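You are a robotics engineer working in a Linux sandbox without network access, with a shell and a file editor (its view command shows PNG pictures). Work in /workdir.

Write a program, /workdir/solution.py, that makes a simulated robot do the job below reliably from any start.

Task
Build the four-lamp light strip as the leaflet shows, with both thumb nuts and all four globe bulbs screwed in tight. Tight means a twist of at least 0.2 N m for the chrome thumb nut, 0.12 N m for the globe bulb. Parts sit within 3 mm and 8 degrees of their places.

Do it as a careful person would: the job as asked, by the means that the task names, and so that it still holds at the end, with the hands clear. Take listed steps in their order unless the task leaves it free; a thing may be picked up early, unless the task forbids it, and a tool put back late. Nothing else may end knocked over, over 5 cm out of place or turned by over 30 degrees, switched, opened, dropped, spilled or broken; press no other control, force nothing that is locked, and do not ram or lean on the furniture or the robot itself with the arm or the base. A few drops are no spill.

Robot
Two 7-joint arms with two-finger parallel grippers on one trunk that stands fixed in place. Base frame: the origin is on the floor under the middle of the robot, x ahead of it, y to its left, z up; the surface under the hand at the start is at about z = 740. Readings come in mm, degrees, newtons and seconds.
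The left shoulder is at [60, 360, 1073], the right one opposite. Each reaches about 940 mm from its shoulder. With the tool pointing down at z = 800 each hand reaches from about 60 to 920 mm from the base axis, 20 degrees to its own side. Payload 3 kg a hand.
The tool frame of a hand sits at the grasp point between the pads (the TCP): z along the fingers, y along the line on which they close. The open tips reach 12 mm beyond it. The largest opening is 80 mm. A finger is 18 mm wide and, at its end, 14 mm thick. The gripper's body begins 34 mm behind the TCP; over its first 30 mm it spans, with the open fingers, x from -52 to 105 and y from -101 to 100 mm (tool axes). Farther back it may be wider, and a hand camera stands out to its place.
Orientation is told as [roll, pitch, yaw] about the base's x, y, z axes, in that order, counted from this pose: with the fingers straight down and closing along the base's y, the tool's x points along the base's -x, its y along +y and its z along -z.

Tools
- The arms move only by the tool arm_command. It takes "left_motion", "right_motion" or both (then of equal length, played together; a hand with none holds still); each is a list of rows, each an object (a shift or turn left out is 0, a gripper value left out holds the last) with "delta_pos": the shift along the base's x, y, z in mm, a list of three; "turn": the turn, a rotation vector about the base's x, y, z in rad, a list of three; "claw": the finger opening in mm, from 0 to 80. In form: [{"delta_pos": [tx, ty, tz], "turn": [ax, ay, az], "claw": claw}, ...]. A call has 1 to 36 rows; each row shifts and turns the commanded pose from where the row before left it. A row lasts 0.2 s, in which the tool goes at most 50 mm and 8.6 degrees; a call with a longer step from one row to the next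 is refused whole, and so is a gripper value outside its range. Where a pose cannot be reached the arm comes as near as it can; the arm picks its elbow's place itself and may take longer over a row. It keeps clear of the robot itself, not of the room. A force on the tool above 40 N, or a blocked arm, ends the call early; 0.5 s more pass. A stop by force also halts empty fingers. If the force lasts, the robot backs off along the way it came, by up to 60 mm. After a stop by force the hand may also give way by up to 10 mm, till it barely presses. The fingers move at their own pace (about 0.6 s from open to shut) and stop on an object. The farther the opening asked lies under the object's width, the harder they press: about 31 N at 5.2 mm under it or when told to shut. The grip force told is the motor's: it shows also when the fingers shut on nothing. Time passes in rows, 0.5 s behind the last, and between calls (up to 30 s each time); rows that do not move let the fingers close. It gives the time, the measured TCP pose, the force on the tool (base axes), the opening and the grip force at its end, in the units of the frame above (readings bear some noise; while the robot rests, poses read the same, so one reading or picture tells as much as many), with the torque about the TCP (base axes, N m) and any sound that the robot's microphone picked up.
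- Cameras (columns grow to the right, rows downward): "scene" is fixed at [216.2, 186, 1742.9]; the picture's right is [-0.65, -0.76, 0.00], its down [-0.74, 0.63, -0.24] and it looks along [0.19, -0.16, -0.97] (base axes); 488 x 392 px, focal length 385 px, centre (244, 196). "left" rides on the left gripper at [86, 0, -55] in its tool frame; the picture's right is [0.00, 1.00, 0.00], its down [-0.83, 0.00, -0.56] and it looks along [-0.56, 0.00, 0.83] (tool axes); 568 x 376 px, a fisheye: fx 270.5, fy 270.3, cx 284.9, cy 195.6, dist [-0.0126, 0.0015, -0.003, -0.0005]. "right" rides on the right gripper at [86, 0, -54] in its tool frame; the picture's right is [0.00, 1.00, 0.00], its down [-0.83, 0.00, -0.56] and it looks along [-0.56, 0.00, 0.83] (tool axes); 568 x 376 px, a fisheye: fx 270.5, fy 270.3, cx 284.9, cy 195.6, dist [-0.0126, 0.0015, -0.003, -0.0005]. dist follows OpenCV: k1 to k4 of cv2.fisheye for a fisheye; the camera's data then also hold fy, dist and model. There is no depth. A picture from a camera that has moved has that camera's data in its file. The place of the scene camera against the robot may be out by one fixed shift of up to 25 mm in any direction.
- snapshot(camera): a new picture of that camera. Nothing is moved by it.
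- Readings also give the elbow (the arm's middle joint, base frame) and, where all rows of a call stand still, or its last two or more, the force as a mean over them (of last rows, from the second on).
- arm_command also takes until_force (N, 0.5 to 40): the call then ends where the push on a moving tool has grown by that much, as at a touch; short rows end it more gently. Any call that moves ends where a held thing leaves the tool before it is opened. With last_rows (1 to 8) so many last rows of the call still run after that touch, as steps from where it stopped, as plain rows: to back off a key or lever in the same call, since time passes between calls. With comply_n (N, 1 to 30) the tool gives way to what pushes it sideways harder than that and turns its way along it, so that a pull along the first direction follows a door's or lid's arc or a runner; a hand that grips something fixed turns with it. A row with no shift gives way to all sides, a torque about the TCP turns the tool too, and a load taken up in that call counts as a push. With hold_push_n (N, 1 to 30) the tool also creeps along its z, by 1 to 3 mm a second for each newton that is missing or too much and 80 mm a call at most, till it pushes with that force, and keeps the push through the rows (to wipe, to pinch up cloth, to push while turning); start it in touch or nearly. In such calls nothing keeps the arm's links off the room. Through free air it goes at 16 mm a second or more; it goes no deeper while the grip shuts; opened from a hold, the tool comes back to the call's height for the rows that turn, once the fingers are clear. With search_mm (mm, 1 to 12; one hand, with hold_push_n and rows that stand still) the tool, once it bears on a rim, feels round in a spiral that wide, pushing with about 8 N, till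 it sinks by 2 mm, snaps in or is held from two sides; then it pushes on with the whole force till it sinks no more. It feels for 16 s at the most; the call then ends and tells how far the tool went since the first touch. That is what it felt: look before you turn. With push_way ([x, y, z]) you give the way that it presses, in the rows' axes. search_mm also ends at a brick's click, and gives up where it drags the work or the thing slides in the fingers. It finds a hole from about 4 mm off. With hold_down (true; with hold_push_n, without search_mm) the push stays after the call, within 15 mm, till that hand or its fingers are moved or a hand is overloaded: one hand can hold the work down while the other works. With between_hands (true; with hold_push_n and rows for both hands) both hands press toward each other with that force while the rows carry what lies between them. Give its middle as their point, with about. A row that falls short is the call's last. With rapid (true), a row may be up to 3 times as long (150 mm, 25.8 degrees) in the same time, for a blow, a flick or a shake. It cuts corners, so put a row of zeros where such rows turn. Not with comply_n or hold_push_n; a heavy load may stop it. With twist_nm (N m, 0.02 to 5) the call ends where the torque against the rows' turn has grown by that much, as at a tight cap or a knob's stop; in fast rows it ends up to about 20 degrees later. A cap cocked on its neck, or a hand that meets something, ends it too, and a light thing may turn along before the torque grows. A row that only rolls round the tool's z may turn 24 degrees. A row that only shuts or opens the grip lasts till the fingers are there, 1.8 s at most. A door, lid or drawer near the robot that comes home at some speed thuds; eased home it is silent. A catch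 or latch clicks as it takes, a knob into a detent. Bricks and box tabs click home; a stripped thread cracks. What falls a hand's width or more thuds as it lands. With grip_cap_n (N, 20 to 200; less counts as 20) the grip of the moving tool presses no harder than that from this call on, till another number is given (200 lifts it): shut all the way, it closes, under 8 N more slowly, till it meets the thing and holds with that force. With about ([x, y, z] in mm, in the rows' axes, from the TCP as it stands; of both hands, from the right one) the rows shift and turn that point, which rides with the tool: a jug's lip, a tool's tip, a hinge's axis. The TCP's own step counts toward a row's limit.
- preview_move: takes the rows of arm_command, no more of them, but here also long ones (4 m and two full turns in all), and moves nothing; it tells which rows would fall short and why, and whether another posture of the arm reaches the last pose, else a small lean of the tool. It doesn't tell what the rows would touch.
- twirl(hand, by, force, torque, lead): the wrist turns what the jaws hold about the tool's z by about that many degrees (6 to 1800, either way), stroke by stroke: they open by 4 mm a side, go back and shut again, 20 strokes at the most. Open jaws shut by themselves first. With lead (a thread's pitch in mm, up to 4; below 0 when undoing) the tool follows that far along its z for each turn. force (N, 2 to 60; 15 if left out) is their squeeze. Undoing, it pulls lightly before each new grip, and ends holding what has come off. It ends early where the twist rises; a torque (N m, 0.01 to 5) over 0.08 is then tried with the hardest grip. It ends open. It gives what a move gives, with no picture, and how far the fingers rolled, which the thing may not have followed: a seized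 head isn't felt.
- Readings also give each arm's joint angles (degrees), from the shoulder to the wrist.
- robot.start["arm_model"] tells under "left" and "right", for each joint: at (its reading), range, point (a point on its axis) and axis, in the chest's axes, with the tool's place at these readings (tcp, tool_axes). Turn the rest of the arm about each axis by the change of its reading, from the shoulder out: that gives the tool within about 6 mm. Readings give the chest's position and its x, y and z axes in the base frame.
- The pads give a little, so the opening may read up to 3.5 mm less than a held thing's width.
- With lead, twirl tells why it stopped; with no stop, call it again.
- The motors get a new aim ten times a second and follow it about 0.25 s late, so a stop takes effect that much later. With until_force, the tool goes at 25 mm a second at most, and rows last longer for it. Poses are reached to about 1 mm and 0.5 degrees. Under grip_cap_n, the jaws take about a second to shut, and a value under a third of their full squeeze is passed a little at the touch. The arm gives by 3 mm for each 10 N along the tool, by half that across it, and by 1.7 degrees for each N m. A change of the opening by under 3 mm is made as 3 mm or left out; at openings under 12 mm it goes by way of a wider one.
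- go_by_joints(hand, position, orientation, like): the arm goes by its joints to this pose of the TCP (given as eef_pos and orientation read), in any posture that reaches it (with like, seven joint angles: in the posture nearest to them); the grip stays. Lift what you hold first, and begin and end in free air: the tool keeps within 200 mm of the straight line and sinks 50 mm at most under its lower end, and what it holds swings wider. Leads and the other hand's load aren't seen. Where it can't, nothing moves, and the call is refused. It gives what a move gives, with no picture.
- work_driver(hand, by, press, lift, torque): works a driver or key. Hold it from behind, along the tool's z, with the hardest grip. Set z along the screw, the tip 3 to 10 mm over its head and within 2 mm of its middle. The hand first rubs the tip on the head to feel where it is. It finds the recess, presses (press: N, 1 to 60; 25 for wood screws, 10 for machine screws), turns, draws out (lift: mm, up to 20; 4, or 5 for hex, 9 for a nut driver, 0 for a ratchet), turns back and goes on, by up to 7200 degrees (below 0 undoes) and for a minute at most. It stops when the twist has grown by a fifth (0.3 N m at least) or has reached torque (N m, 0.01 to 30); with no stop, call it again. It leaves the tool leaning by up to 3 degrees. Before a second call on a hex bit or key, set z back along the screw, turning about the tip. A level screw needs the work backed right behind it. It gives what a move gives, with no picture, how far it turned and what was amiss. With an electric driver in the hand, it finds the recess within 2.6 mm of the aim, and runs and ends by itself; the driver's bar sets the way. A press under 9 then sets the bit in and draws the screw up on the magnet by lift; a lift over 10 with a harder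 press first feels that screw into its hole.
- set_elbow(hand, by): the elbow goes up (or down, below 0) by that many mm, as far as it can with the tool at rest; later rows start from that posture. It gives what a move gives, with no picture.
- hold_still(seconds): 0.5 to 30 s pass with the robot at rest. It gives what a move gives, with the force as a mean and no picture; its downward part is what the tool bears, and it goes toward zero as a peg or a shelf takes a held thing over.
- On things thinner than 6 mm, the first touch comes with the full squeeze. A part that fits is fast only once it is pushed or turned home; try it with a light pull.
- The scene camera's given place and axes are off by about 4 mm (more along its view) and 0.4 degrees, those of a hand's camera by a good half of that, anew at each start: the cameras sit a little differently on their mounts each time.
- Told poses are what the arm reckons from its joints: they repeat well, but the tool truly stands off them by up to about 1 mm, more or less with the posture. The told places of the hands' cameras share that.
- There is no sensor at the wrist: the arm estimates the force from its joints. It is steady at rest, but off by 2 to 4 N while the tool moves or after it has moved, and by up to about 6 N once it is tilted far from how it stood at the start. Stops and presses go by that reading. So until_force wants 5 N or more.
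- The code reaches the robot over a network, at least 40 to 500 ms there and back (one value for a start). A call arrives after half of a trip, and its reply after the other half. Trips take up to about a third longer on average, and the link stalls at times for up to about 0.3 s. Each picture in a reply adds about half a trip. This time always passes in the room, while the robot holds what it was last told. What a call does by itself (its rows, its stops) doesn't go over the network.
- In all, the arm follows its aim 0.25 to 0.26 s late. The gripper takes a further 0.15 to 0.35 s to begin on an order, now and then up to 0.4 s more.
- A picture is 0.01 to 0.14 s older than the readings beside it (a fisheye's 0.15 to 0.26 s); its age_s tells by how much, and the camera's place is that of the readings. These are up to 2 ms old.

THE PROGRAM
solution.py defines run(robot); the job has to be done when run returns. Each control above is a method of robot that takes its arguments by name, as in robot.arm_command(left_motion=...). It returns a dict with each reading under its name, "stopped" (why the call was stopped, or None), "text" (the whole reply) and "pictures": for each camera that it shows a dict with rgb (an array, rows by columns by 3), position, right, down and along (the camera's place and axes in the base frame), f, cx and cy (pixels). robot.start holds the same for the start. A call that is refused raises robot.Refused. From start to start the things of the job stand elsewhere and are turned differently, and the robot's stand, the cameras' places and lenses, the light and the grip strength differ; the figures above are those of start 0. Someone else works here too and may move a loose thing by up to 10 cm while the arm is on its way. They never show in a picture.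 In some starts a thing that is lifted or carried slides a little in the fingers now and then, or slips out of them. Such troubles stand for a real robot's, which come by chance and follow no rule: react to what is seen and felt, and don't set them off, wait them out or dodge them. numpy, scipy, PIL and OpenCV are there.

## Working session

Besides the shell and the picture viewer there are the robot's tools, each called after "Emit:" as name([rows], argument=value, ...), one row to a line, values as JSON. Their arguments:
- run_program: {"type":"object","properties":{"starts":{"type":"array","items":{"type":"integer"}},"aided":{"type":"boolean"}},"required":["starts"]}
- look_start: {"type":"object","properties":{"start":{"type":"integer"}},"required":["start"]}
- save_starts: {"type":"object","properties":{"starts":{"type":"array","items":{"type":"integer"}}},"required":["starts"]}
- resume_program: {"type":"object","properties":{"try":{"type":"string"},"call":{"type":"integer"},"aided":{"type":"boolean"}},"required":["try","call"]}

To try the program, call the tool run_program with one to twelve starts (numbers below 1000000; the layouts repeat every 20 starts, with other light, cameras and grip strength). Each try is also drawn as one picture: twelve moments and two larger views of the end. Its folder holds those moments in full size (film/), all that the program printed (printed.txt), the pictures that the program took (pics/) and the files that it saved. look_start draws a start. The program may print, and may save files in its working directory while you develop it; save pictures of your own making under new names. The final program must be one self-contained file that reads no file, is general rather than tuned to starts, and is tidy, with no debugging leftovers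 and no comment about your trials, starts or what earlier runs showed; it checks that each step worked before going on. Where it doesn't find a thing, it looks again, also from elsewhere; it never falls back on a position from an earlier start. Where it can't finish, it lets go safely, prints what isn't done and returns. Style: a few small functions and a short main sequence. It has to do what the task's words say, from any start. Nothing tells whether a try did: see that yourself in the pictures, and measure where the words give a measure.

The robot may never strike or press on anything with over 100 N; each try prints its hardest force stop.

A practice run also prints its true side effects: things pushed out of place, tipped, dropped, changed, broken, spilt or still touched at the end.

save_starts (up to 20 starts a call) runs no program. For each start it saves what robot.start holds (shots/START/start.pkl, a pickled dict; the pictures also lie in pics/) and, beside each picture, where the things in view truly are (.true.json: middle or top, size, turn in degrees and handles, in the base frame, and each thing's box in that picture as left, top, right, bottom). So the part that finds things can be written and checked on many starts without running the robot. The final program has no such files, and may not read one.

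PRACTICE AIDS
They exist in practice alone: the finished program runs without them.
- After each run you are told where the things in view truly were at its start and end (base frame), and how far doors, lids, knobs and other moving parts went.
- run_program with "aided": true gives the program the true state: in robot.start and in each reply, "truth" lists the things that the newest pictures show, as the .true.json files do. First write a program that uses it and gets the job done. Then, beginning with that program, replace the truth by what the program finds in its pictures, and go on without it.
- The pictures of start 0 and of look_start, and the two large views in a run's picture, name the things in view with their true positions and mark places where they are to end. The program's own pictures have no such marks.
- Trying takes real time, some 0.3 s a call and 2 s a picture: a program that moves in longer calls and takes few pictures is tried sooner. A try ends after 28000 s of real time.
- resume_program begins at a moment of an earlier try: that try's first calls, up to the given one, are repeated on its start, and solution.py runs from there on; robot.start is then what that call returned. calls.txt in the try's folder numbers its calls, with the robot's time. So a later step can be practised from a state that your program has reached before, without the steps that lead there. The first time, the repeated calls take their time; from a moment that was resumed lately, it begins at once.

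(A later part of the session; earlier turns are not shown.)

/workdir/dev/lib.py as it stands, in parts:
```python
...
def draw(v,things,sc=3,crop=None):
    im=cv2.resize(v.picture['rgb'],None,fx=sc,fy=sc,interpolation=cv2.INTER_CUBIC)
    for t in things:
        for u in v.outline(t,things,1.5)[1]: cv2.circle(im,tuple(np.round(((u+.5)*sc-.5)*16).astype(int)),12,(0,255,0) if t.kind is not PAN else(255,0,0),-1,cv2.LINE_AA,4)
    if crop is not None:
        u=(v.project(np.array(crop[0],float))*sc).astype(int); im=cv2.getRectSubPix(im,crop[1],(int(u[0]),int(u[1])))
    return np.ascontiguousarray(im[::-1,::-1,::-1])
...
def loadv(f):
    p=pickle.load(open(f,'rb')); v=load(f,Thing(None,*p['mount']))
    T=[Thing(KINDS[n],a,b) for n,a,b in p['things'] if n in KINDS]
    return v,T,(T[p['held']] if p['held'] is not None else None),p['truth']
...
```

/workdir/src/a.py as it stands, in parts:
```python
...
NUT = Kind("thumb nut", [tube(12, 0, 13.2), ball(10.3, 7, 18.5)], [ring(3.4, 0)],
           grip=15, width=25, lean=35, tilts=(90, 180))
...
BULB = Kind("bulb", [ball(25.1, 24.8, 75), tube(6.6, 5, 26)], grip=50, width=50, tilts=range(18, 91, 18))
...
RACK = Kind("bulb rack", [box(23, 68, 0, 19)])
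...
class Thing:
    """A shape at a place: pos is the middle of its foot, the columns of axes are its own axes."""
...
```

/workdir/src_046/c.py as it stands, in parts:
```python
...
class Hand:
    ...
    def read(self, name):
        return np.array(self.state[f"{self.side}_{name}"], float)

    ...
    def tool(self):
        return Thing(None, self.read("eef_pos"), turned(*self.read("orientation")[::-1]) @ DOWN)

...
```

```bash
cd /workdir; cat dev/c_drop3.py; echo -----; cat dev/e_drop3.py; echo -----; cat dev/quiet.py; echo ----; ls runs/051_start1 | head; ls runs/051_start1 | wc -l; grep -n "find_again\|search" runs/051_start1/log.txt | head -80
```

```text
DROP = {HOLDER: POCKETS[:3], NUT: STUDS, SLEEVE: POCKETS}
del STEPS[5:]
-----
_insert = insert; _dropped = set(); _rng = None; _cut = [None]; _move = Bench.move
def _cutmove(self, pos, angles=None, *a, **k):
    h = self.hand
    if _cut[0] and self.held:
        pos = np.array(pos, float); across = np.linalg.norm((pos - h.pos)[:2]) > 20
        which, share = _cut[0]
        if across or which == 'up':
            _cut[0] = None; p = self.held; angles = h.angles if angles is None else np.array(angles, float)
            _move(self, h.pos + share * (pos - h.pos), h.angles + share * (angles - h.angles), *a, **k)
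            h.grip(min(80, h.read('opening') + 12)); self.held = None
            log('DROPPED', p.kind.name, which, '%.2f' % share, h.pos, loud=True); p.pos[2] = self.board_z
            raise Slipped(p)
    return _move(self, pos, angles, *a, **k)
Bench.move = _cutmove
def insert(bench, step, along):
    global _rng
    if _rng is None: _rng = np.random.default_rng(int(bench.robot.start['left_eef_pos'][0] * 10))
    key = (step.kind.name, along)
    if key not in _dropped and step.kind in DROP and along in DROP[step.kind]:
        _dropped.add(key); _cut[0] = ('across', _rng.uniform(0.85, 1.0))
    return _insert(bench, step, along)
_hook(None, 'free_spot', lambda r, dt, b, a: log('  spot', r, a))
_hook(None, 'handiest', lambda r, dt, b, P, p: log('  handiest', r, P[r], '%.1f' % b.clearance(*P[r], p)))
def run(robot):
    bench = Bench(robot)
    Hand(robot, "right").move([320, -580, TABLE_Z + 340])
    survey(bench)
    for step in STEPS:
        for along in step.places:
            try:
                part = place(bench, step, along)
                if step.kind is BULB: screw_in(bench, part, step.thread)
            except Failure as e:
                log('FAILED', e, loud=True); clear_away(bench); return
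            if step.kind is NUT: let_go(bench)
    clear_away(bench)
-----
_log = log
def log(*a, loud=False): _log(*a, loud=loud and a[0] in ('FAILED',))
----
calls.txt
film
film.png
log.txt
pics
printed.txt
solution.py
v000.pkl
v001.pkl
v002.pkl
175
4:  18.2   search 52s [('0.57', 'back pan [485.17  50.24 744.8 ] yaw 89.73 tilt 0.0')]
5:  18.2   search 24s [('0.71', 'cover [572.62  49.76 744.74] yaw 89.60 tilt 0.0')]
6:  18.2   search 3s [('0.73', 'bulb [ 418.6  -194.76  745.42] yaw 0.78 tilt 0.0'), ('0.70', 'bulb [420.38 294.17 748.55] yaw 0.54 tilt 0.0'), ('0.63', 'bulb [ 335.51 -193.65  747.38] yaw 0.55 tilt 0.0'), ('0.56', 'bulb [336.94 294.78 747.95] yaw 0.32 tilt 0.0')]
7:  18.2   search 2s [('0.76', 'sleeve [397.87 155.43 745.98] yaw 0.34 tilt 0.0'), ('0.74', 'sleeve [398.35 222.2  746.83] yaw 0.18 tilt 0.0'), ('0.72', 'sleeve [397.02 -54.6  744.39] yaw -0.32 tilt 0.0'), ('0.69', 'sleeve [ 396.86 -121.67  744.47] yaw 1.06 tilt 0.0')]
8:  18.2   search 33s [('0.62', 'lampholder [334.59 220.38 747.03] yaw 0.87 tilt 0.0'), ('0.61', 'lampholder [333.02 -54.38 745.05] yaw 88.52 tilt 0.0'), ('0.61', 'lampholder [334.04 155.8  745.97] yaw 0.56 tilt 0.0'), ('0.58', 'lampholder [ 332.63 -119.72  744.12] yaw -0.50 tilt 0.0')]
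9:  18.2   search 3s [('0.82', 'spacer [333.31  15.88 744.81] yaw -0.29 tilt 0.0'), ('0.79', 'spacer [333.7   85.95 745.32] yaw -0.28 tilt 0.0')]
10:  18.2   search 2s [('0.62', 'thumb nut [397.01  15.47 745.68] yaw 0.56 tilt 0.0'), ('0.60', 'thumb nut [397.79  85.01 746.23] yaw 0.34 tilt 0.0')]
27: 103.0   search 85s [('0.69', 'lampholder [364.27 -84.68 750.18] yaw 89.89 tilt 0.1'), ('0.17', 'lampholder [363.12 -69.46 777.91] yaw 0.64 tilt 2.0'), ('0.07', 'lampholder [284.   -64.76 739.26] yaw -0.56 tilt 20.2 mid [291.82 -64.5  760.47]')]
28: 103.0   search 20s [('0.69', 'lampholder [364.28 -84.66 750.22] yaw 89.94 tilt 0.1')]
44: 165.9   search 45s [('0.47', 'lampholder [485.25  -3.98 753.5 ] yaw 0.48 tilt 0.8'), ('0.05', 'lampholder [ 578.62 -138.25  756.12] yaw 119.92 tilt 23.3 mid [ 574.28 -130.44  776.88]'), ('0.05', 'lampholder [585.89  15.17 797.08] yaw -131.93 tilt 91.9 mid [596.86  34.92 796.32]')]
45: 165.9   search 16s [('0.48', 'lampholder [485.31  -3.92 753.43] yaw 1.42 tilt 0.7'), ('0.03', 'lampholder [ 562.4  -127.89  785.39] yaw -40.62 tilt 86.1 mid [ 584.   -121.42  786.94]')]
62: 229.4   search 71s [('0.33', 'lampholder [495.42 105.85 767.22] yaw 175.09 tilt 95.0 mid [514.68  94.2  765.23]'), ('0.16', 'lampholder [516.33  92.19 758.01] yaw 56.81 tilt 3.5'), ('0.18', 'lampholder [398.97  89.25 748.89] yaw 29.16 tilt 19.0 mid [405.31  93.03 770.26]')]
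63: 229.4   search 8s [('0.56', 'lampholder [497.35 105.01 776.66] yaw 147.10 tilt 110.4 mid [515.4   93.92 768.77]'), ('0.18', 'lampholder [505.14 100.22 803.39] yaw 144.25 tilt 142.2 mid [516.07  91.72 785.53]')]
79: 313.4   search 107s [('0.55', 'lampholder [415.29 497.69 751.96] yaw -6.82 tilt 92.4 mid [392.93 494.53 751.01]'), ('0.18', 'lampholder [382.13 491.05 736.91] yaw 89.25 tilt 4.4'), ('0.16', 'lampholder [408.39 496.16 741.51] yaw -178.43 tilt 13.7 mid [403.23 497.6  763.47]')]
80: 313.4   search 8s [('0.56', 'lampholder [415.27 497.75 751.58] yaw -0.84 tilt 92.0 mid [392.92 494.53 750.79]'), ('0.26', 'lampholder [382.04 479.16 788.64] yaw -81.00 tilt 159.9 mid [381.26 486.88 767.41]')]
98: 386.6   search 114s [('0.72', 'lampholder [401.3  502.69 737.94] yaw 14.18 tilt 0.1'), ('0.16', 'lampholder [401.99 501.87 758.37] yaw -61.75 tilt 20.1 mid [406.06 495.24 779.58]')]
99: 386.6   search 8s [('0.72', 'lampholder [401.29 502.69 737.99] yaw 14.13 tilt 0.1')]
137: 499.4   search 53s [('0.38', 'lampholder [ 477.9  -109.72  761.72] yaw -3.48 tilt 0.4'), ('0.34', 'lampholder [ 429.48 -217.    759.18] yaw -155.83 tilt 90.5 mid [ 430.99 -194.46  758.99]'), ('0.20', 'lampholder [ 436.8  -185.42  807.57] yaw -0.63 tilt 173.2 mid [ 434.11 -185.41  785.13]')]
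138: 499.4   search 17s [('0.43', 'lampholder [ 431.16 -185.68  803.87] yaw -179.59 tilt 176.8 mid [ 431.68 -186.81  781.31]'), ('0.38', 'lampholder [ 477.89 -109.72  761.75] yaw -3.52 tilt 0.4')]
156: 580.7   search 41s [('0.65', 'bulb [350.73 501.17 769.07] yaw 177.48 tilt 96.9 mid [387.85 500.41 764.56]'), ('0.56', 'bulb [443.3  476.22 770.5 ] yaw -29.85 tilt 98.5 mid [410.96 494.17 765.  ]'), ('0.53', 'bulb [401.25 549.55 770.2 ] yaw 89.77 tilt 98.1 mid [400.45 512.53 764.95]')]
157: 580.7   search 9s [('0.70', 'bulb [353.69 502.48 745.26] yaw 0.43 tilt 69.0 mid [388.56 500.74 758.65]'), ('0.63', 'bulb [442.21 500.24 736.22] yaw 178.60 tilt 57.3 mid [410.72 500.17 756.4 ]')]
174: 645.4   search 59s [('0.51', 'lampholder [ 477.54 -109.96  762.8 ] yaw 85.03 tilt 0.4'), ('0.19', 'lampholder [ 433.02 -185.51  752.21] yaw 179.93 tilt 14.1 mid [ 427.54 -185.82  774.13]'), ('0.10', 'lampholder [ 538.28 -222.86  795.23] yaw 2.65 tilt 21.3 mid [ 546.45 -223.71  816.28]')]
175: 645.4   search 8s [('0.52', 'lampholder [ 477.53 -109.95  762.85] yaw 85.04 tilt 0.5'), ('0.23', 'lampholder [ 424.12 -194.59  793.12] yaw 179.35 tilt 166.2 mid [ 429.39 -195.75  771.18]')]
294: 883.3   search 16s [('0.46', 'thumb nut [ 442.69 -181.65  768.96] yaw -158.85 tilt 89.7 mid [ 433.59 -180.78  769.  ]'), ('0.41', 'thumb nut [444.81 -31.05 767.69] yaw -90.19 tilt 179.8 mid [444.79 -31.02 758.55]'), ('0.17', 'thumb nut [ 576.14 -176.28  781.22] yaw 41.10 tilt 90.0 mid [ 567.   -176.19  781.21]')]
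295: 883.3   search 4s [('0.50', 'thumb nut [ 443.04 -181.71  767.91] yaw -178.45 tilt 89.4 mid [ 433.9  -181.61  768.01]'), ('0.41', 'thumb nut [444.84 -31.12 767.82] yaw -0.72 tilt 179.5 mid [444.79 -31.05 758.68]')]
305: 934.4   search 16s [('0.60', 'thumb nut [ 485.69 -108.83  786.35] yaw 30.42 tilt 179.9 mid [ 485.68 -108.82  777.21]'), ('0.10', 'thumb nut [ 520.83 -221.52  761.75] yaw 2.77 tilt 90.0 mid [ 520.79 -212.38  761.75]'), ('0.06', 'thumb nut [ 553.79 -220.72  768.94] yaw -0.05 tilt 0.2')]
306: 934.4   search 5s [('0.61', 'thumb nut [ 485.73 -108.86  785.29] yaw -80.43 tilt 179.8 mid [ 485.71 -108.83  776.15]'), ('0.06', 'thumb nut [ 545.66 -220.09  766.72] yaw -0.37 tilt 0.8')]
316: 973.6   search 25s [('0.52', 'thumb nut [444.67 -30.85 770.  ] yaw -89.70 tilt 179.6 mid [444.66 -30.79 760.86]'), ('0.44', 'thumb nut [ 442.67 -210.07  762.17] yaw 175.56 tilt 89.0 mid [ 433.53 -209.95  762.34]'), ('0.32', 'thumb nut [ 432.36 -171.82  758.18] yaw -79.66 tilt 89.8 mid [ 432.26 -180.96  758.22]')]
317: 973.6   search 5s [('0.53', 'thumb nut [444.9  -31.03 771.16] yaw 159.36 tilt 179.3 mid [444.88 -30.93 762.02]'), ('0.51', 'thumb nut [ 442.94 -182.25  766.  ] yaw 178.72 tilt 88.1 mid [ 433.81 -182.03  766.3 ]')]
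327:1015.3   search 14s [('0.39', 'thumb nut [445.13 -31.19 770.59] yaw -149.26 tilt 179.8 mid [445.13 -31.16 761.45]'), ('0.17', 'thumb nut [ 557.06 -159.43  793.93] yaw 65.77 tilt 90.0 mid [ 548.91 -155.3   793.93]'), ('0.09', 'thumb nut [578.11 -51.93 805.13] yaw -9.58 tilt 90.2 mid [569.   -52.66 805.1 ]')]
328:1015.3   search 4s [('0.39', 'thumb nut [445.14 -31.16 770.7 ] yaw 39.43 tilt 179.6 mid [445.15 -31.1  761.56]'), ('0.17', 'thumb nut [ 560.56 -161.49  791.05] yaw 148.54 tilt 89.9 mid [ 551.84 -158.74  791.06]')]
338:1055.7   search 15s [('0.39', 'thumb nut [445.17 -31.56 770.08] yaw 60.61 tilt 179.8 mid [445.18 -31.53 760.94]'), ('0.09', 'thumb nut [ 538.02 -151.07  798.13] yaw 35.27 tilt 90.1 mid [ 528.95 -152.18  798.12]'), ('0.09', 'thumb nut [583.32 -51.75 802.9 ] yaw 147.76 tilt 90.0 mid [574.18 -51.7  802.9 ]')]
339:1055.7   search 4s [('0.39', 'thumb nut [445.24 -31.53 770.22] yaw -100.79 tilt 179.5 mid [445.27 -31.46 761.07]'), ('0.07', 'thumb nut [ 534.01 -155.72  798.45] yaw 159.09 tilt 90.0 mid [ 532.38 -146.73  798.45]')]
349:1096.0   search 12s [('0.40', 'thumb nut [445.25 -31.29 770.31] yaw 118.74 tilt 179.8 mid [445.26 -31.25 761.17]'), ('0.17', 'thumb nut [ 557.2  -159.61  793.97] yaw 134.57 tilt 90.0 mid [ 549.06 -155.44  793.97]'), ('0.07', 'thumb nut [ 531.41 -145.11  804.49] yaw 147.80 tilt 89.9 mid [ 523.15 -141.19  804.5 ]')]
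350:1096.0   search 3s [('0.41', 'thumb nut [445.27 -31.29 770.05] yaw 20.29 tilt 179.4 mid [445.29 -31.2  760.91]'), ('0.17', 'thumb nut [ 560.49 -161.44  791.27] yaw 179.99 tilt 89.9 mid [ 551.78 -158.68  791.28]')]
362:1137.4   search 15s [('0.39', 'thumb nut [445.44 -31.47 771.98] yaw 60.61 tilt 179.7 mid [445.45 -31.43 762.84]'), ('0.10', 'thumb nut [578.06 -19.23 803.43] yaw -20.32 tilt 90.0 mid [568.91 -19.3  803.43]'), ('0.09', 'thumb nut [577.75 -52.84 805.73] yaw -7.02 tilt 90.2 mid [568.67 -53.9  805.7 ]')]
363:1137.4   search 4s [('0.40', 'thumb nut [445.47 -31.74 772.76] yaw 20.92 tilt 179.3 mid [445.51 -31.64 763.62]'), ('0.09', 'thumb nut [578.3  -59.82 795.22] yaw 0.31 tilt 0.1')]
375:1182.5   search 10s [('0.35', 'thumb nut [445.35 -31.07 770.89] yaw -149.74 tilt 179.8 mid [445.36 -31.04 761.75]'), ('0.15', 'thumb nut [ 556.46 -157.41  794.6 ] yaw 179.85 tilt 90.0 mid [ 548.41 -153.08  794.6 ]'), ('0.09', 'thumb nut [578.07 -49.71 803.98] yaw -13.07 tilt 90.0 mid [568.94 -50.12 803.97]')]
376:1182.5   search 4s [('0.37', 'thumb nut [445.35 -31.26 771.  ] yaw 80.62 tilt 179.5 mid [445.36 -31.18 761.86]'), ('0.17', 'thumb nut [ 557.14 -155.91  794.87] yaw -172.98 tilt 89.9 mid [ 548.42 -153.18  794.88]')]
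380:1208.9   search 35s [('0.44', 'thumb nut [ 442.73 -186.44  762.88] yaw 175.38 tilt 89.5 mid [ 433.6  -186.    762.96]'), ('0.40', 'thumb nut [445.84 -31.71 770.16] yaw -0.56 tilt 179.9 mid [445.83 -31.7  761.02]'), ('0.40', 'thumb nut [ 442.68 -210.17  762.82] yaw 176.86 tilt 89.5 mid [ 433.54 -209.9   762.89]')]
381:1208.9   search 5s [('0.43', 'thumb nut [ 442.57 -188.26  761.12] yaw 178.87 tilt 88.7 mid [ 433.44 -187.91  761.32]'), ('0.42', 'thumb nut [445.96 -31.54 771.06] yaw -39.88 tilt 179.8 mid [445.93 -31.53 761.92]')]
391:1283.4   search 16s [('0.61', 'thumb nut [ 485.74 -108.7   785.86] yaw -60.71 tilt 180.0 mid [ 485.75 -108.7   776.72]'), ('0.19', 'thumb nut [ 344.45 -208.08  755.24] yaw -0.34 tilt 0.2'), ('0.11', 'thumb nut [ 533.11 -211.51  792.5 ] yaw 107.29 tilt 89.9 mid [ 532.62 -202.38  792.51]')]
392:1283.4   search 3s [('0.60', 'thumb nut [ 485.69 -108.78  785.24] yaw 61.13 tilt 179.9 mid [ 485.7  -108.78  776.1 ]'), ('0.23', 'thumb nut [ 343.03 -218.4   759.9 ] yaw 113.20 tilt 89.9 mid [ 344.26 -209.34  759.92]')]
410:1352.1   search 14s [('0.59', 'thumb nut [445.94 431.21 798.25] yaw -0.05 tilt 0.2'), ('0.29', 'thumb nut [455.94 420.08 770.2 ] yaw 0.90 tilt 0.1'), ('0.27', 'thumb nut [461.5  409.56 757.55] yaw -89.32 tilt 179.8 mid [461.5  409.54 748.4 ]')]
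411:1352.1   search 3s [('0.56', 'thumb nut [445.92 431.05 799.19] yaw 1.49 tilt 0.6'), ('0.28', 'thumb nut [456.26 420.6  770.73] yaw 0.95 tilt 0.9')]
425:1390.2   search 22s [('0.16', 'bulb [445.98 399.93 749.91] yaw 0.46 tilt 2.0'), ('0.19', 'bulb [449.88 372.22 752.36] yaw 88.85 tilt 17.5 mid [450.43 383.46 788.02]'), ('0.14', 'bulb [462.49 400.55 748.11] yaw 0.06 tilt 0.8')]
426:1390.2   search 5s [('0.22', 'bulb [432.9  366.77 763.79] yaw 60.67 tilt 34.9 mid [442.94 385.69 794.44]'), ('0.18', 'bulb [486.14 357.21 784.87] yaw 140.34 tilt 71.2 mid [459.22 380.21 796.92]')]
430:1432.1   search 43s [('0.26', 'bulb [409.26 302.5  735.88] yaw 61.06 tilt 19.5 mid [414.21 313.93 771.14]'), ('0.20', 'bulb [432.68 394.36 760.23] yaw 29.09 tilt 18.8 mid [443.1  400.45 795.62]'), ('0.18', 'bulb [410.95 564.29 766.9 ] yaw -90.09 tilt 17.5 mid [411.16 553.06 802.57]')]
431:1432.1   search 6s [('0.30', 'bulb [413.62 317.55 728.91] yaw -0.62 tilt 2.7'), ('0.17', 'bulb [446.14 403.31 757.01] yaw -2.85 tilt 1.0')]
435:1480.2   search 168s [('0.47', 'bulb [292.83 804.38 756.64] yaw -59.94 tilt 19.8 mid [298.89 793.22 791.81]'), ('0.43', 'bulb [251.47 794.87 808.43] yaw 174.95 tilt 96.4 mid [288.45 791.12 804.28]'), ('0.42', 'bulb [210.56 786.34 755.63] yaw -59.77 tilt 21.3 mid [217.19 774.45 790.46]')]
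436:1480.2   search 8s [('0.53', 'bulb [306.08 819.92 764.44] yaw -99.91 tilt 38.3 mid [302.21 797.06 793.79]'), ('0.41', 'bulb [252.76 803.58 802.55] yaw 129.47 tilt 90.5 mid [288.77 793.49 802.23]')]
445:1540.4   search 23s [('0.29', 'bulb [288.06 271.24 800.77] yaw -148.69 tilt 91.2 mid [321.4  288.17 799.99]'), ('0.28', 'bulb [306.35 336.19 798.42] yaw -56.85 tilt 88.4 mid [326.08 304.44 799.48]'), ('0.24', 'bulb [355.2  249.3  797.87] yaw 114.95 tilt 87.7 mid [338.37 282.67 799.39]')]
446:1540.4   search 5s [('0.38', 'bulb [289.35 279.7  780.46] yaw 19.34 tilt 66.8 mid [322.04 290.32 795.19]'), ('0.27', 'bulb [307.17 336.71 799.65] yaw -48.05 tilt 89.8 mid [326.29 304.57 799.79]')]
450:1582.3   search 50s [('0.24', 'bulb [415.6  315.23 733.9 ] yaw -2.76 tilt 1.0'), ('0.26', 'bulb [435.26 393.13 748.4 ] yaw 59.48 tilt 15.3 mid [441.71 400.59 784.47]'), ('0.22', 'bulb [417.96 445.63 794.53] yaw -174.17 tilt 90.1 mid [437.2  413.56 794.47]')]
451:1582.3   search 5s [('0.24', 'bulb [444.84 403.5  748.71] yaw -2.55 tilt 1.6'), ('0.26', 'bulb [383.06 314.73 733.34] yaw -0.84 tilt 37.7 mid [405.9  314.01 762.95]')]
455:1630.5   search 161s [('0.62', 'bulb [314.43 278.11 744.24] yaw 31.59 tilt 23.1 mid [325.81 287.32 778.65]'), ('0.23', 'bulb [224.7  485.61 758.01] yaw -31.53 tilt 20.2 mid [234.14 476.8  793.11]'), ('0.16', 'bulb [440.78 402.71 769.08] yaw -0.45 tilt 1.9')]
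456:1630.5   search 6s [('0.60', 'bulb [315.12 277.59 742.41] yaw 39.86 tilt 22.0 mid [325.74 286.77 777.07]'), ('0.25', 'bulb [225.48 485.36 759.66] yaw -39.98 tilt 20.7 mid [234.85 476.05 794.65]')]
465:1691.1   search 10s [('0.18', 'sleeve [371.45 348.52 774.38] yaw -0.03 tilt 5.8'), ('0.20', 'sleeve [369.86 344.65 804.01] yaw 101.30 tilt 101.2 mid [372.43 333.52 801.74]'), ('0.12', 'sleeve [422.42 285.97 763.38] yaw 76.84 tilt 89.2 mid [423.28 297.59 763.55]')]
466:1691.1   search 6s [('0.21', 'sleeve [371.09 358.57 767.19] yaw -19.22 tilt 7.9'), ('0.17', 'sleeve [384.1  341.18 791.9 ] yaw -5.98 tilt 92.0 mid [372.46 340.81 791.49]')]
470:1721.6   search 19s [('0.71', 'sleeve [375.38 378.7  749.48] yaw 60.20 tilt 1.3'), ('0.48', 'sleeve [378.61 368.49 764.55] yaw 0.21 tilt 3.9'), ('0.31', 'sleeve [365.34 420.1  776.46] yaw -0.38 tilt 5.3')]
471:1721.6   search 7s [('0.71', 'sleeve [375.72 378.22 750.78] yaw 59.75 tilt 0.8'), ('0.48', 'sleeve [377.53 368.85 763.09] yaw 38.58 tilt 6.9')]
501:1808.3   search 21s [('0.67', 'thumb nut [424.78 142.09 774.74] yaw -0.25 tilt 1.1'), ('0.54', 'thumb nut [451.79  41.1  774.82] yaw -90.29 tilt 179.4 mid [451.78  41.19 765.68]')]
502:1808.3   search 4s [('0.70', 'thumb nut [425.08 142.35 774.2 ] yaw 0.17 tilt 2.6'), ('0.54', 'thumb nut [451.75  41.09 774.85] yaw -80.31 tilt 178.7 mid [451.72  41.3  765.71]')]
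507:1846.2   search 8s [('0.26', 'sleeve [404.89 252.01 750.99] yaw 154.03 tilt 11.7 mid [402.57 251.52 762.4 ]'), ('0.21', 'sleeve [388.28 245.17 768.82] yaw 26.96 tilt 23.8 mid [392.74 246.66 779.48]'), ('0.14', 'sleeve [392.02 239.18 781.11] yaw -55.73 tilt 14.3 mid [394.57 237.85 792.39]')]
508:1846.2   search 5s [('0.26', 'sleeve [398.97 256.9  750.34] yaw -39.36 tilt 15.5 mid [399.85 253.92 761.57]'), ('0.17', 'sleeve [409.02 239.38 776.27] yaw -25.67 tilt 90.2 mid [397.81 242.56 776.23]')]
512:1873.1   search 17s [('0.29', 'sleeve [394.14 242.72 761.45] yaw 56.41 tilt 18.0 mid [397.   244.91 772.53]'), ('0.25', 'sleeve [385.91 339.51 748.49] yaw 29.56 tilt 18.3 mid [389.21 341.1  759.55]'), ('0.16', 'sleeve [391.84 334.07 760.58] yaw -1.08 tilt 6.3')]
513:1873.1   search 5s [('0.29', 'sleeve [394.75 246.04 760.66] yaw -2.35 tilt 16.4 mid [398.01 246.44 771.84]'), ('0.25', 'sleeve [384.44 332.7  746.92] yaw 60.95 tilt 38.0 mid [388.3  338.75 756.09]')]
517:1911.6   search 47s [('0.36', 'sleeve [310.71 551.82 743.24] yaw 0.16 tilt 4.2'), ('0.27', 'sleeve [313.98 538.65 763.66] yaw 0.39 tilt 1.8'), ('0.18', 'sleeve [317.21 523.12 791.  ] yaw -0.05 tilt 1.1')]
518:1911.6   search 5s [('0.35', 'sleeve [310.97 550.62 744.51] yaw 0.32 tilt 5.9'), ('0.28', 'sleeve [313.69 539.68 761.5 ] yaw 0.46 tilt 3.9')]
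```

```bash
cd /workdir; cat dev/lib.py; echo ----; cat dev/replay.py; cat > dev/t47.py <<'EOF'
exec(open('/workdir/dev/lib.py').read())
import re
def looks(d,t): return [int(m[2]) for l in open(f'runs/{d}/log.txt') if (m:=re.match(r'\s*(\S+) look (\d+)',l)) and float(m[1])<=t+0.01][-3:]
rows=[]
for d,t in (('051_start1',499.4),('051_start1',883.3),('051_start1',934.4),('051_start1',973.6)):
    ns=looks(d,t); print(ns); row=[]
    for n in ns:
        v,T,_,_=loadv(f'runs/{d}/v{n:03d}.pkl')
        row.append(cv2.cvtColor(v.picture['rgb'],cv2.COLOR_RGB2BGR))
    rows.append(np.hstack(row))
cv2.imwrite('/tmp/m.png',np.vstack(rows))
EOF
python3 dev/t47.py
```

```text
import pickle,glob,time,sys
exec(open('/workdir/src/a.py').read()+open('/workdir/src/b.py').read())
np.set_printoptions(precision=2,suppress=True,linewidth=170)
DOWN=np.diag([-1.,1.,-1.])
def load(f,mount):
    p=pickle.load(open(f,'rb')); st=p['state']
    return View(p,Thing(None,st['left_eef_pos'],turned(*st['left_orientation'][::-1])@DOWN),st['left_opening'],mount)
def layout():
    R=turned(90)
    T=[Thing(HOLDER,(333,y,752),R) for y in(220,155,-55,-120)]+[Thing(SPACER,(333,y,752)) for y in(85,15)]+[Thing(NUT,(397,y,752)) for y in(85,15)]
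    T+=[Thing(SLEEVE,(397,y,752)) for y in(222,155,-55,-122)]+[Thing(BULB,(x,y,752)) for x in(335,419) for y in(295,-195)]
    return T+[Thing(COVER,(573,50,752),R),Thing(PAN,(485,50,752),R)]
def err(t,T):
    o=min([o for o in T if o.kind is t.kind],key=lambda o:np.linalg.norm(o.pos-t.pos)); return t.pos-o.pos
def draw(v,things,sc=3,crop=None):
    im=cv2.resize(v.picture['rgb'],None,fx=sc,fy=sc,interpolation=cv2.INTER_CUBIC)
    for t in things:
        for u in v.outline(t,things,1.5)[1]: cv2.circle(im,tuple(np.round(((u+.5)*sc-.5)*16).astype(int)),12,(0,255,0) if t.kind is not PAN else(255,0,0),-1,cv2.LINE_AA,4)
    if crop is not None:
        u=(v.project(np.array(crop[0],float))*sc).astype(int); im=cv2.getRectSubPix(im,crop[1],(int(u[0]),int(u[1])))
    return np.ascontiguousarray(im[::-1,::-1,::-1])
KINDS={k.name:k for k in globals().values() if isinstance(k,Kind)} if False else {}
for _k in list(globals().values()):
    if isinstance(_k,Kind): KINDS[_k.name]=_k
def loadv(f):
    p=pickle.load(open(f,'rb')); v=load(f,Thing(None,*p['mount']))
    T=[Thing(KINDS[n],a,b) for n,a,b in p['things'] if n in KINDS]
    return v,T,(T[p['held']] if p['held'] is not None else None),p['truth']
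def tru(truth,t):
    w={'thumb nut':'nut','back pan':'pan'}.get(t.kind.name,t.kind.name)
    T=[o for o in truth or [] if w in o['name']]
    return min(T,key=lambda o:np.linalg.norm(np.array(o['centre'][:2])-t.pos[:2]))['centre'] if T else None
----
exec(open('/workdir/dev/lib.py').read())
import json
from PIL import Image
def rel_tool(pk):
    p=pickle.load(open(pk,'rb')); v=load(pk,Thing(None,np.zeros(3)))
    return v.told.seeing(v.tool),p
def from_png(f,rel,proto,mount,opening=80):
    j=json.load(open(f.replace('.png','.json'))); p=dict(proto)
    p.update({k:j[k] for k in j if k in p}); p['rgb']=np.array(Image.open(f).convert('RGB'))
    for k in ('position','right','down','along'): p[k]=np.array(j[k],float)
    v=View(p,None,opening,mount); v.tool=v.told.carrying(rel); return v
[39, 40, 41]
[76, 77, 78]
[80, 81, 82]
[84, 85, 86]
```

View /tmp/m.png

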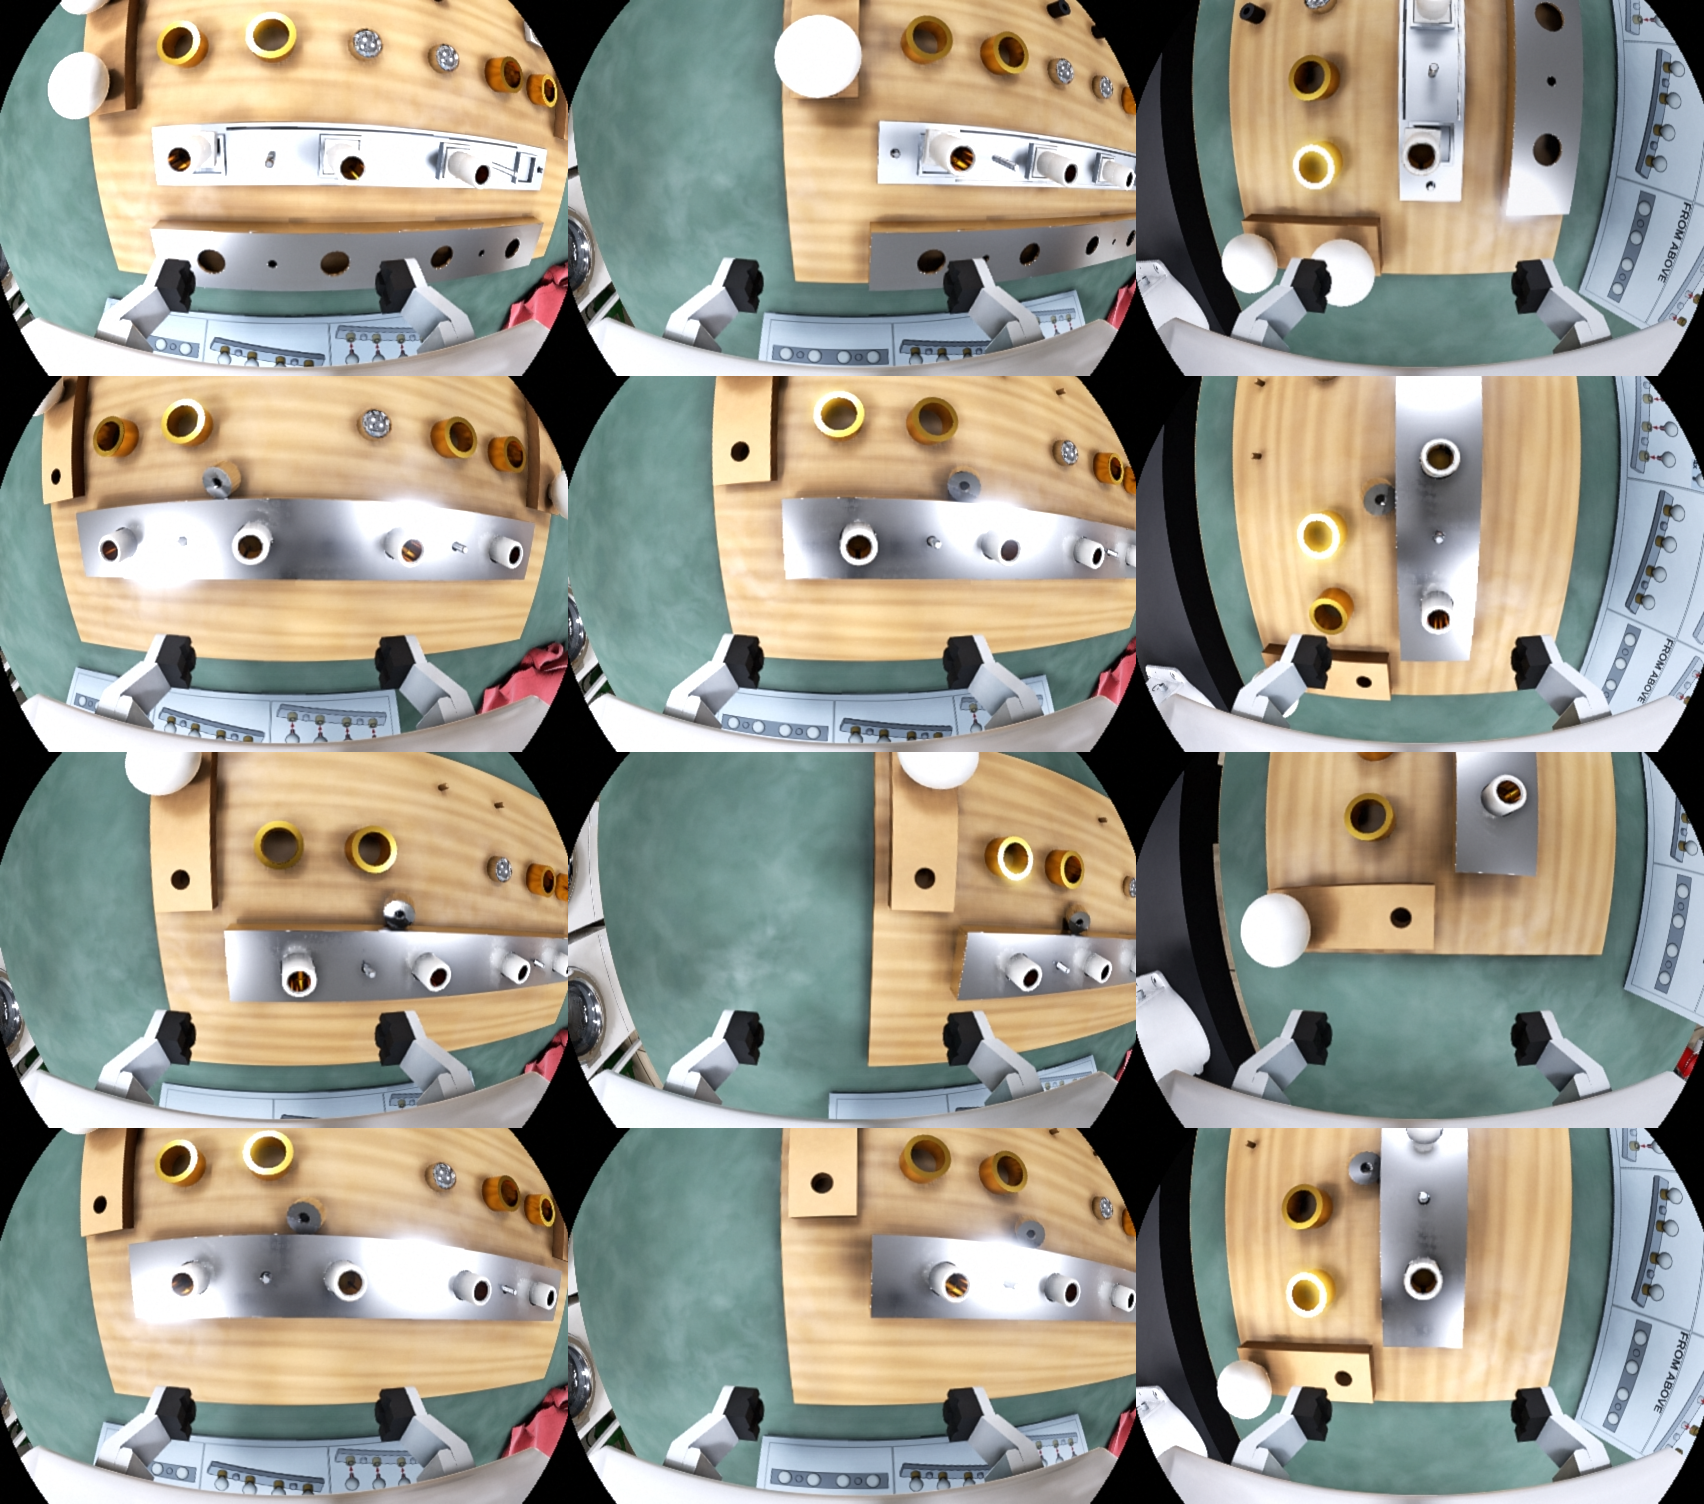

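```bash
cd /workdir; cat > dev/t48.py <<'EOF'
exec(open('/workdir/dev/lib.py').read())
v0,T0,_,_=loadv('runs/051_start1/v010.pkl')
B=[t for t in T0 if t.kind is BULB]
print([b.pos for b in B])
R=[]
for s in (1,-1):
    b=[t for t in B if s*t.pos[1]>0]; R.append(Thing(RACK,(b[0].pos+b[1].pos)/2,T0[0].axes))
rows=[]
for ns in ((76,77,78),(80,81,82)):
    row=[]
    for n in ns:
        v,T,_,_=loadv(f'runs/051_start1/v{n:03d}.pkl')
        row.append(draw(v,R,2.2,((400,-180,765),(560,420))))
    rows.append(np.hstack(row))
row=[]
for n in (87,88,92):
    v,T,_,tr=loadv(f'runs/051_start1/v{n:03d}.pkl')
    nut=min((t for t in T if t.kind is NUT),key=lambda t:t.pos[1])
    print(n,v.tool.pos,nut.pos,nut.tilt,[ (o['centre'],o['tilt']) for o in tr if 'nut' in o['name']])
    row.append(draw(v,[nut],4,(nut.middle,(560,420))))
rows.append(np.hstack(row))
cv2.imwrite('/tmp/m.png',np.vstack(rows))
EOF
python3 dev/t48.py; grep -h "FOUND AGAIN thumb nut" runs/*/log.txt | sed -E 's/.*yaw [^ ]+ tilt ([0-9.]+).*TRUE.*tilt ([0-9.]+).*/\1 \2/' | grep -E '^[0-9. ]+$' | awk '{printf "%d/%d ", $1,$2}'; echo; sed -n 310,330p runs/051_start1/log.txt | cut -c1-250
```

```text
[array([ 419.16, -196.04,  750.42]), array([419.48, 294.2 , 750.42]), array([ 335.24, -195.87,  750.42]), array([335.61, 294.12, 750.42])]
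87 [440.8 -31.9 835.7] [444.9  -31.03 771.16] 179.30555074828933 [([397.0, 85.0, 761.0], 0), ([441.0, -27.0, 763.0], 148)]
88 [484.8  34.  880.3] [444.82 -31.16 771.16] 179.30555074828933 [([397.0, 85.0, 761.0], 0), ([441.0, -27.0, 763.0], 148)]
92 [485.6  33.6 880.1] [445.19 -31.23 770.7 ] 179.58375472420087 [([397.0, 85.0, 761.0], 0), ([441.0, -27.0, 763.0], 148)]
0/0 0/0 0/0 0/0 0/0 0/0 0/0 0/0 0/0 0/0 0/0 0/0 0/0 0/0 0/0 160/180 166/180 0/90 0/0 51/0 0/90 172/180 70/90 83/90 176/180 75/90 0/0 0/0 48/0 14/0 0/0 17/0 0/0 0/0 0/0 0/0 89/90 0/0 0/0 0/0 179/180 90/90 90/90 90/90 0/0 0/0 89/148 179/148 179/148 179/148 179/148 179/148 179/148 89/148 180/148 0/180 0/90 90/90 90/90 0/0 179/141 179/180 90/90 0/0 90/90 0/0 0/0 0/0 0/0 
 959.5 look 83 [ 485.  -108.4  850.1] [ -0.3   0.  -55.8] cmd [ 485.42 -108.64  850.24] [-55.81   0.    -0.12]
 959.5   follow back pan [485.68  48.86 750.42] yaw 89.86 tilt 0.0
 959.5   measure False thumb nut [ 485.42 -108.64  785.29] yaw -80.38 tilt 179.8 mid [ 485.4  -108.61  776.15] [0.16 0.44] TRUE [441.0, -27.0, 763.0] foot 746.0 yaw -93.0 tilt 148
 965.4 look 84 [524.9 -43.9 880.5] [ 0.2 15.   0. ] cmd [525.2  -43.73 880.45] [ 0.   15.    0.08]
 968.6 look 85 [ 524.6 -173.4  880.1] [-0.1 15.  -0.1] cmd [ 525.08 -173.53  880.29] [-0.04 15.   -0.04]
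 973.6 look 86 [ 485.3 -149.2  880.5] [ -0.3  15.1 -89.9] cmd [ 485.36 -148.85  880.45] [-89.96  15.04  -0.12]
 973.6   search 25s [('0.52', 'thumb nut [444.67 -30.85 770.  ] yaw -89.70 tilt 179.6 mid [444.66 -30.79 760.86]'), ('0.44', 'thumb nut [ 442.67 -210.07  762.17] yaw 175.56 tilt 89.0 mid [ 433.53 -209.95  762.34]'), ('0.32', 'thumb nut [ 432.36 -171.
 973.6   search 5s [('0.53', 'thumb nut [444.9  -31.03 771.16] yaw 159.36 tilt 179.3 mid [444.88 -30.93 762.02]'), ('0.51', 'thumb nut [ 442.94 -182.25  766.  ] yaw 178.72 tilt 88.1 mid [ 433.81 -182.03  766.3 ]')]
 973.6 FOUND AGAIN thumb nut [444.9  -31.03 771.16] yaw 159.36 tilt 179.3 mid [444.88 -30.93 762.02] TRUE [441.0, -27.0, 763.0] foot 746.0 yaw -93.0 tilt 148
 973.6   joints [ 22.8  47.1  39.1  85.8 -37.7  73.3 -17.7] 
 973.6   handiest 1 (array([440.94, -31.6 , 766.35]), array([-79.25,   0.  ,   0.  ]), 39) -2.9
1000.5 look 87 [440.8 -31.9 835.7] [  0.2   0.1 -79.1] cmd [440.88 -31.72 836.07] [-79.19   0.04   0.08]
1000.5   follow back pan [485.62  48.72 750.42] yaw 89.84 tilt 0.0
1000.5   measure False thumb nut [444.82 -31.16 771.16] yaw 159.34 tilt 179.3 mid [444.8  -31.06 762.02] [0.11 0.94] TRUE [441.0, -27.0, 763.0] foot 746.0 yaw -93.0 tilt 148
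1007.1 look 88 [484.8  34.  880.3] [-0.1 14.9  0. ] cmd [484.8   33.97 880.37] [ 0.   14.96 -0.04]
1010.3 look 89 [484.6 -95.9 880.8] [-0.1 14.9  0. ] cmd [484.72 -95.99 880.57] [ 0.   14.96 -0.04]
1015.3 look 90 [444.4 -71.2 880.4] [ -0.3  15.1 -89.9] cmd [444.64 -71.11 880.41] [-89.96  15.04  -0.12]
1015.3   search 14s [('0.39', 'thumb nut [445.13 -31.19 770.59] yaw -149.26 tilt 179.8 mid [445.13 -31.16 761.45]'), ('0.17', 'thumb nut [ 557.06 -159.43  793.93] yaw 65.77 tilt 90.0 mid [ 548.91 -155.3   793.93]'), ('0.09', 'thumb nut [578.11 -51.93
1015.3   search 4s [('0.39', 'thumb nut [445.14 -31.16 770.7 ] yaw 39.43 tilt 179.6 mid [445.15 -31.1  761.56]'), ('0.17', 'thumb nut [ 560.56 -161.49  791.05] yaw 148.54 tilt 89.9 mid [ 551.84 -158.74  791.06]')]
1015.3 FOUND AGAIN thumb nut [445.14 -31.16 770.7 ] yaw 39.43 tilt 179.6 mid [445.15 -31.1  761.56] TRUE [441.0, -27.0, 763.0] foot 746.0 yaw -93.0 tilt 148
1015.3   joints [  9.6  35.   45.5 109.2 -37.3  64.1 -15.3] 
```

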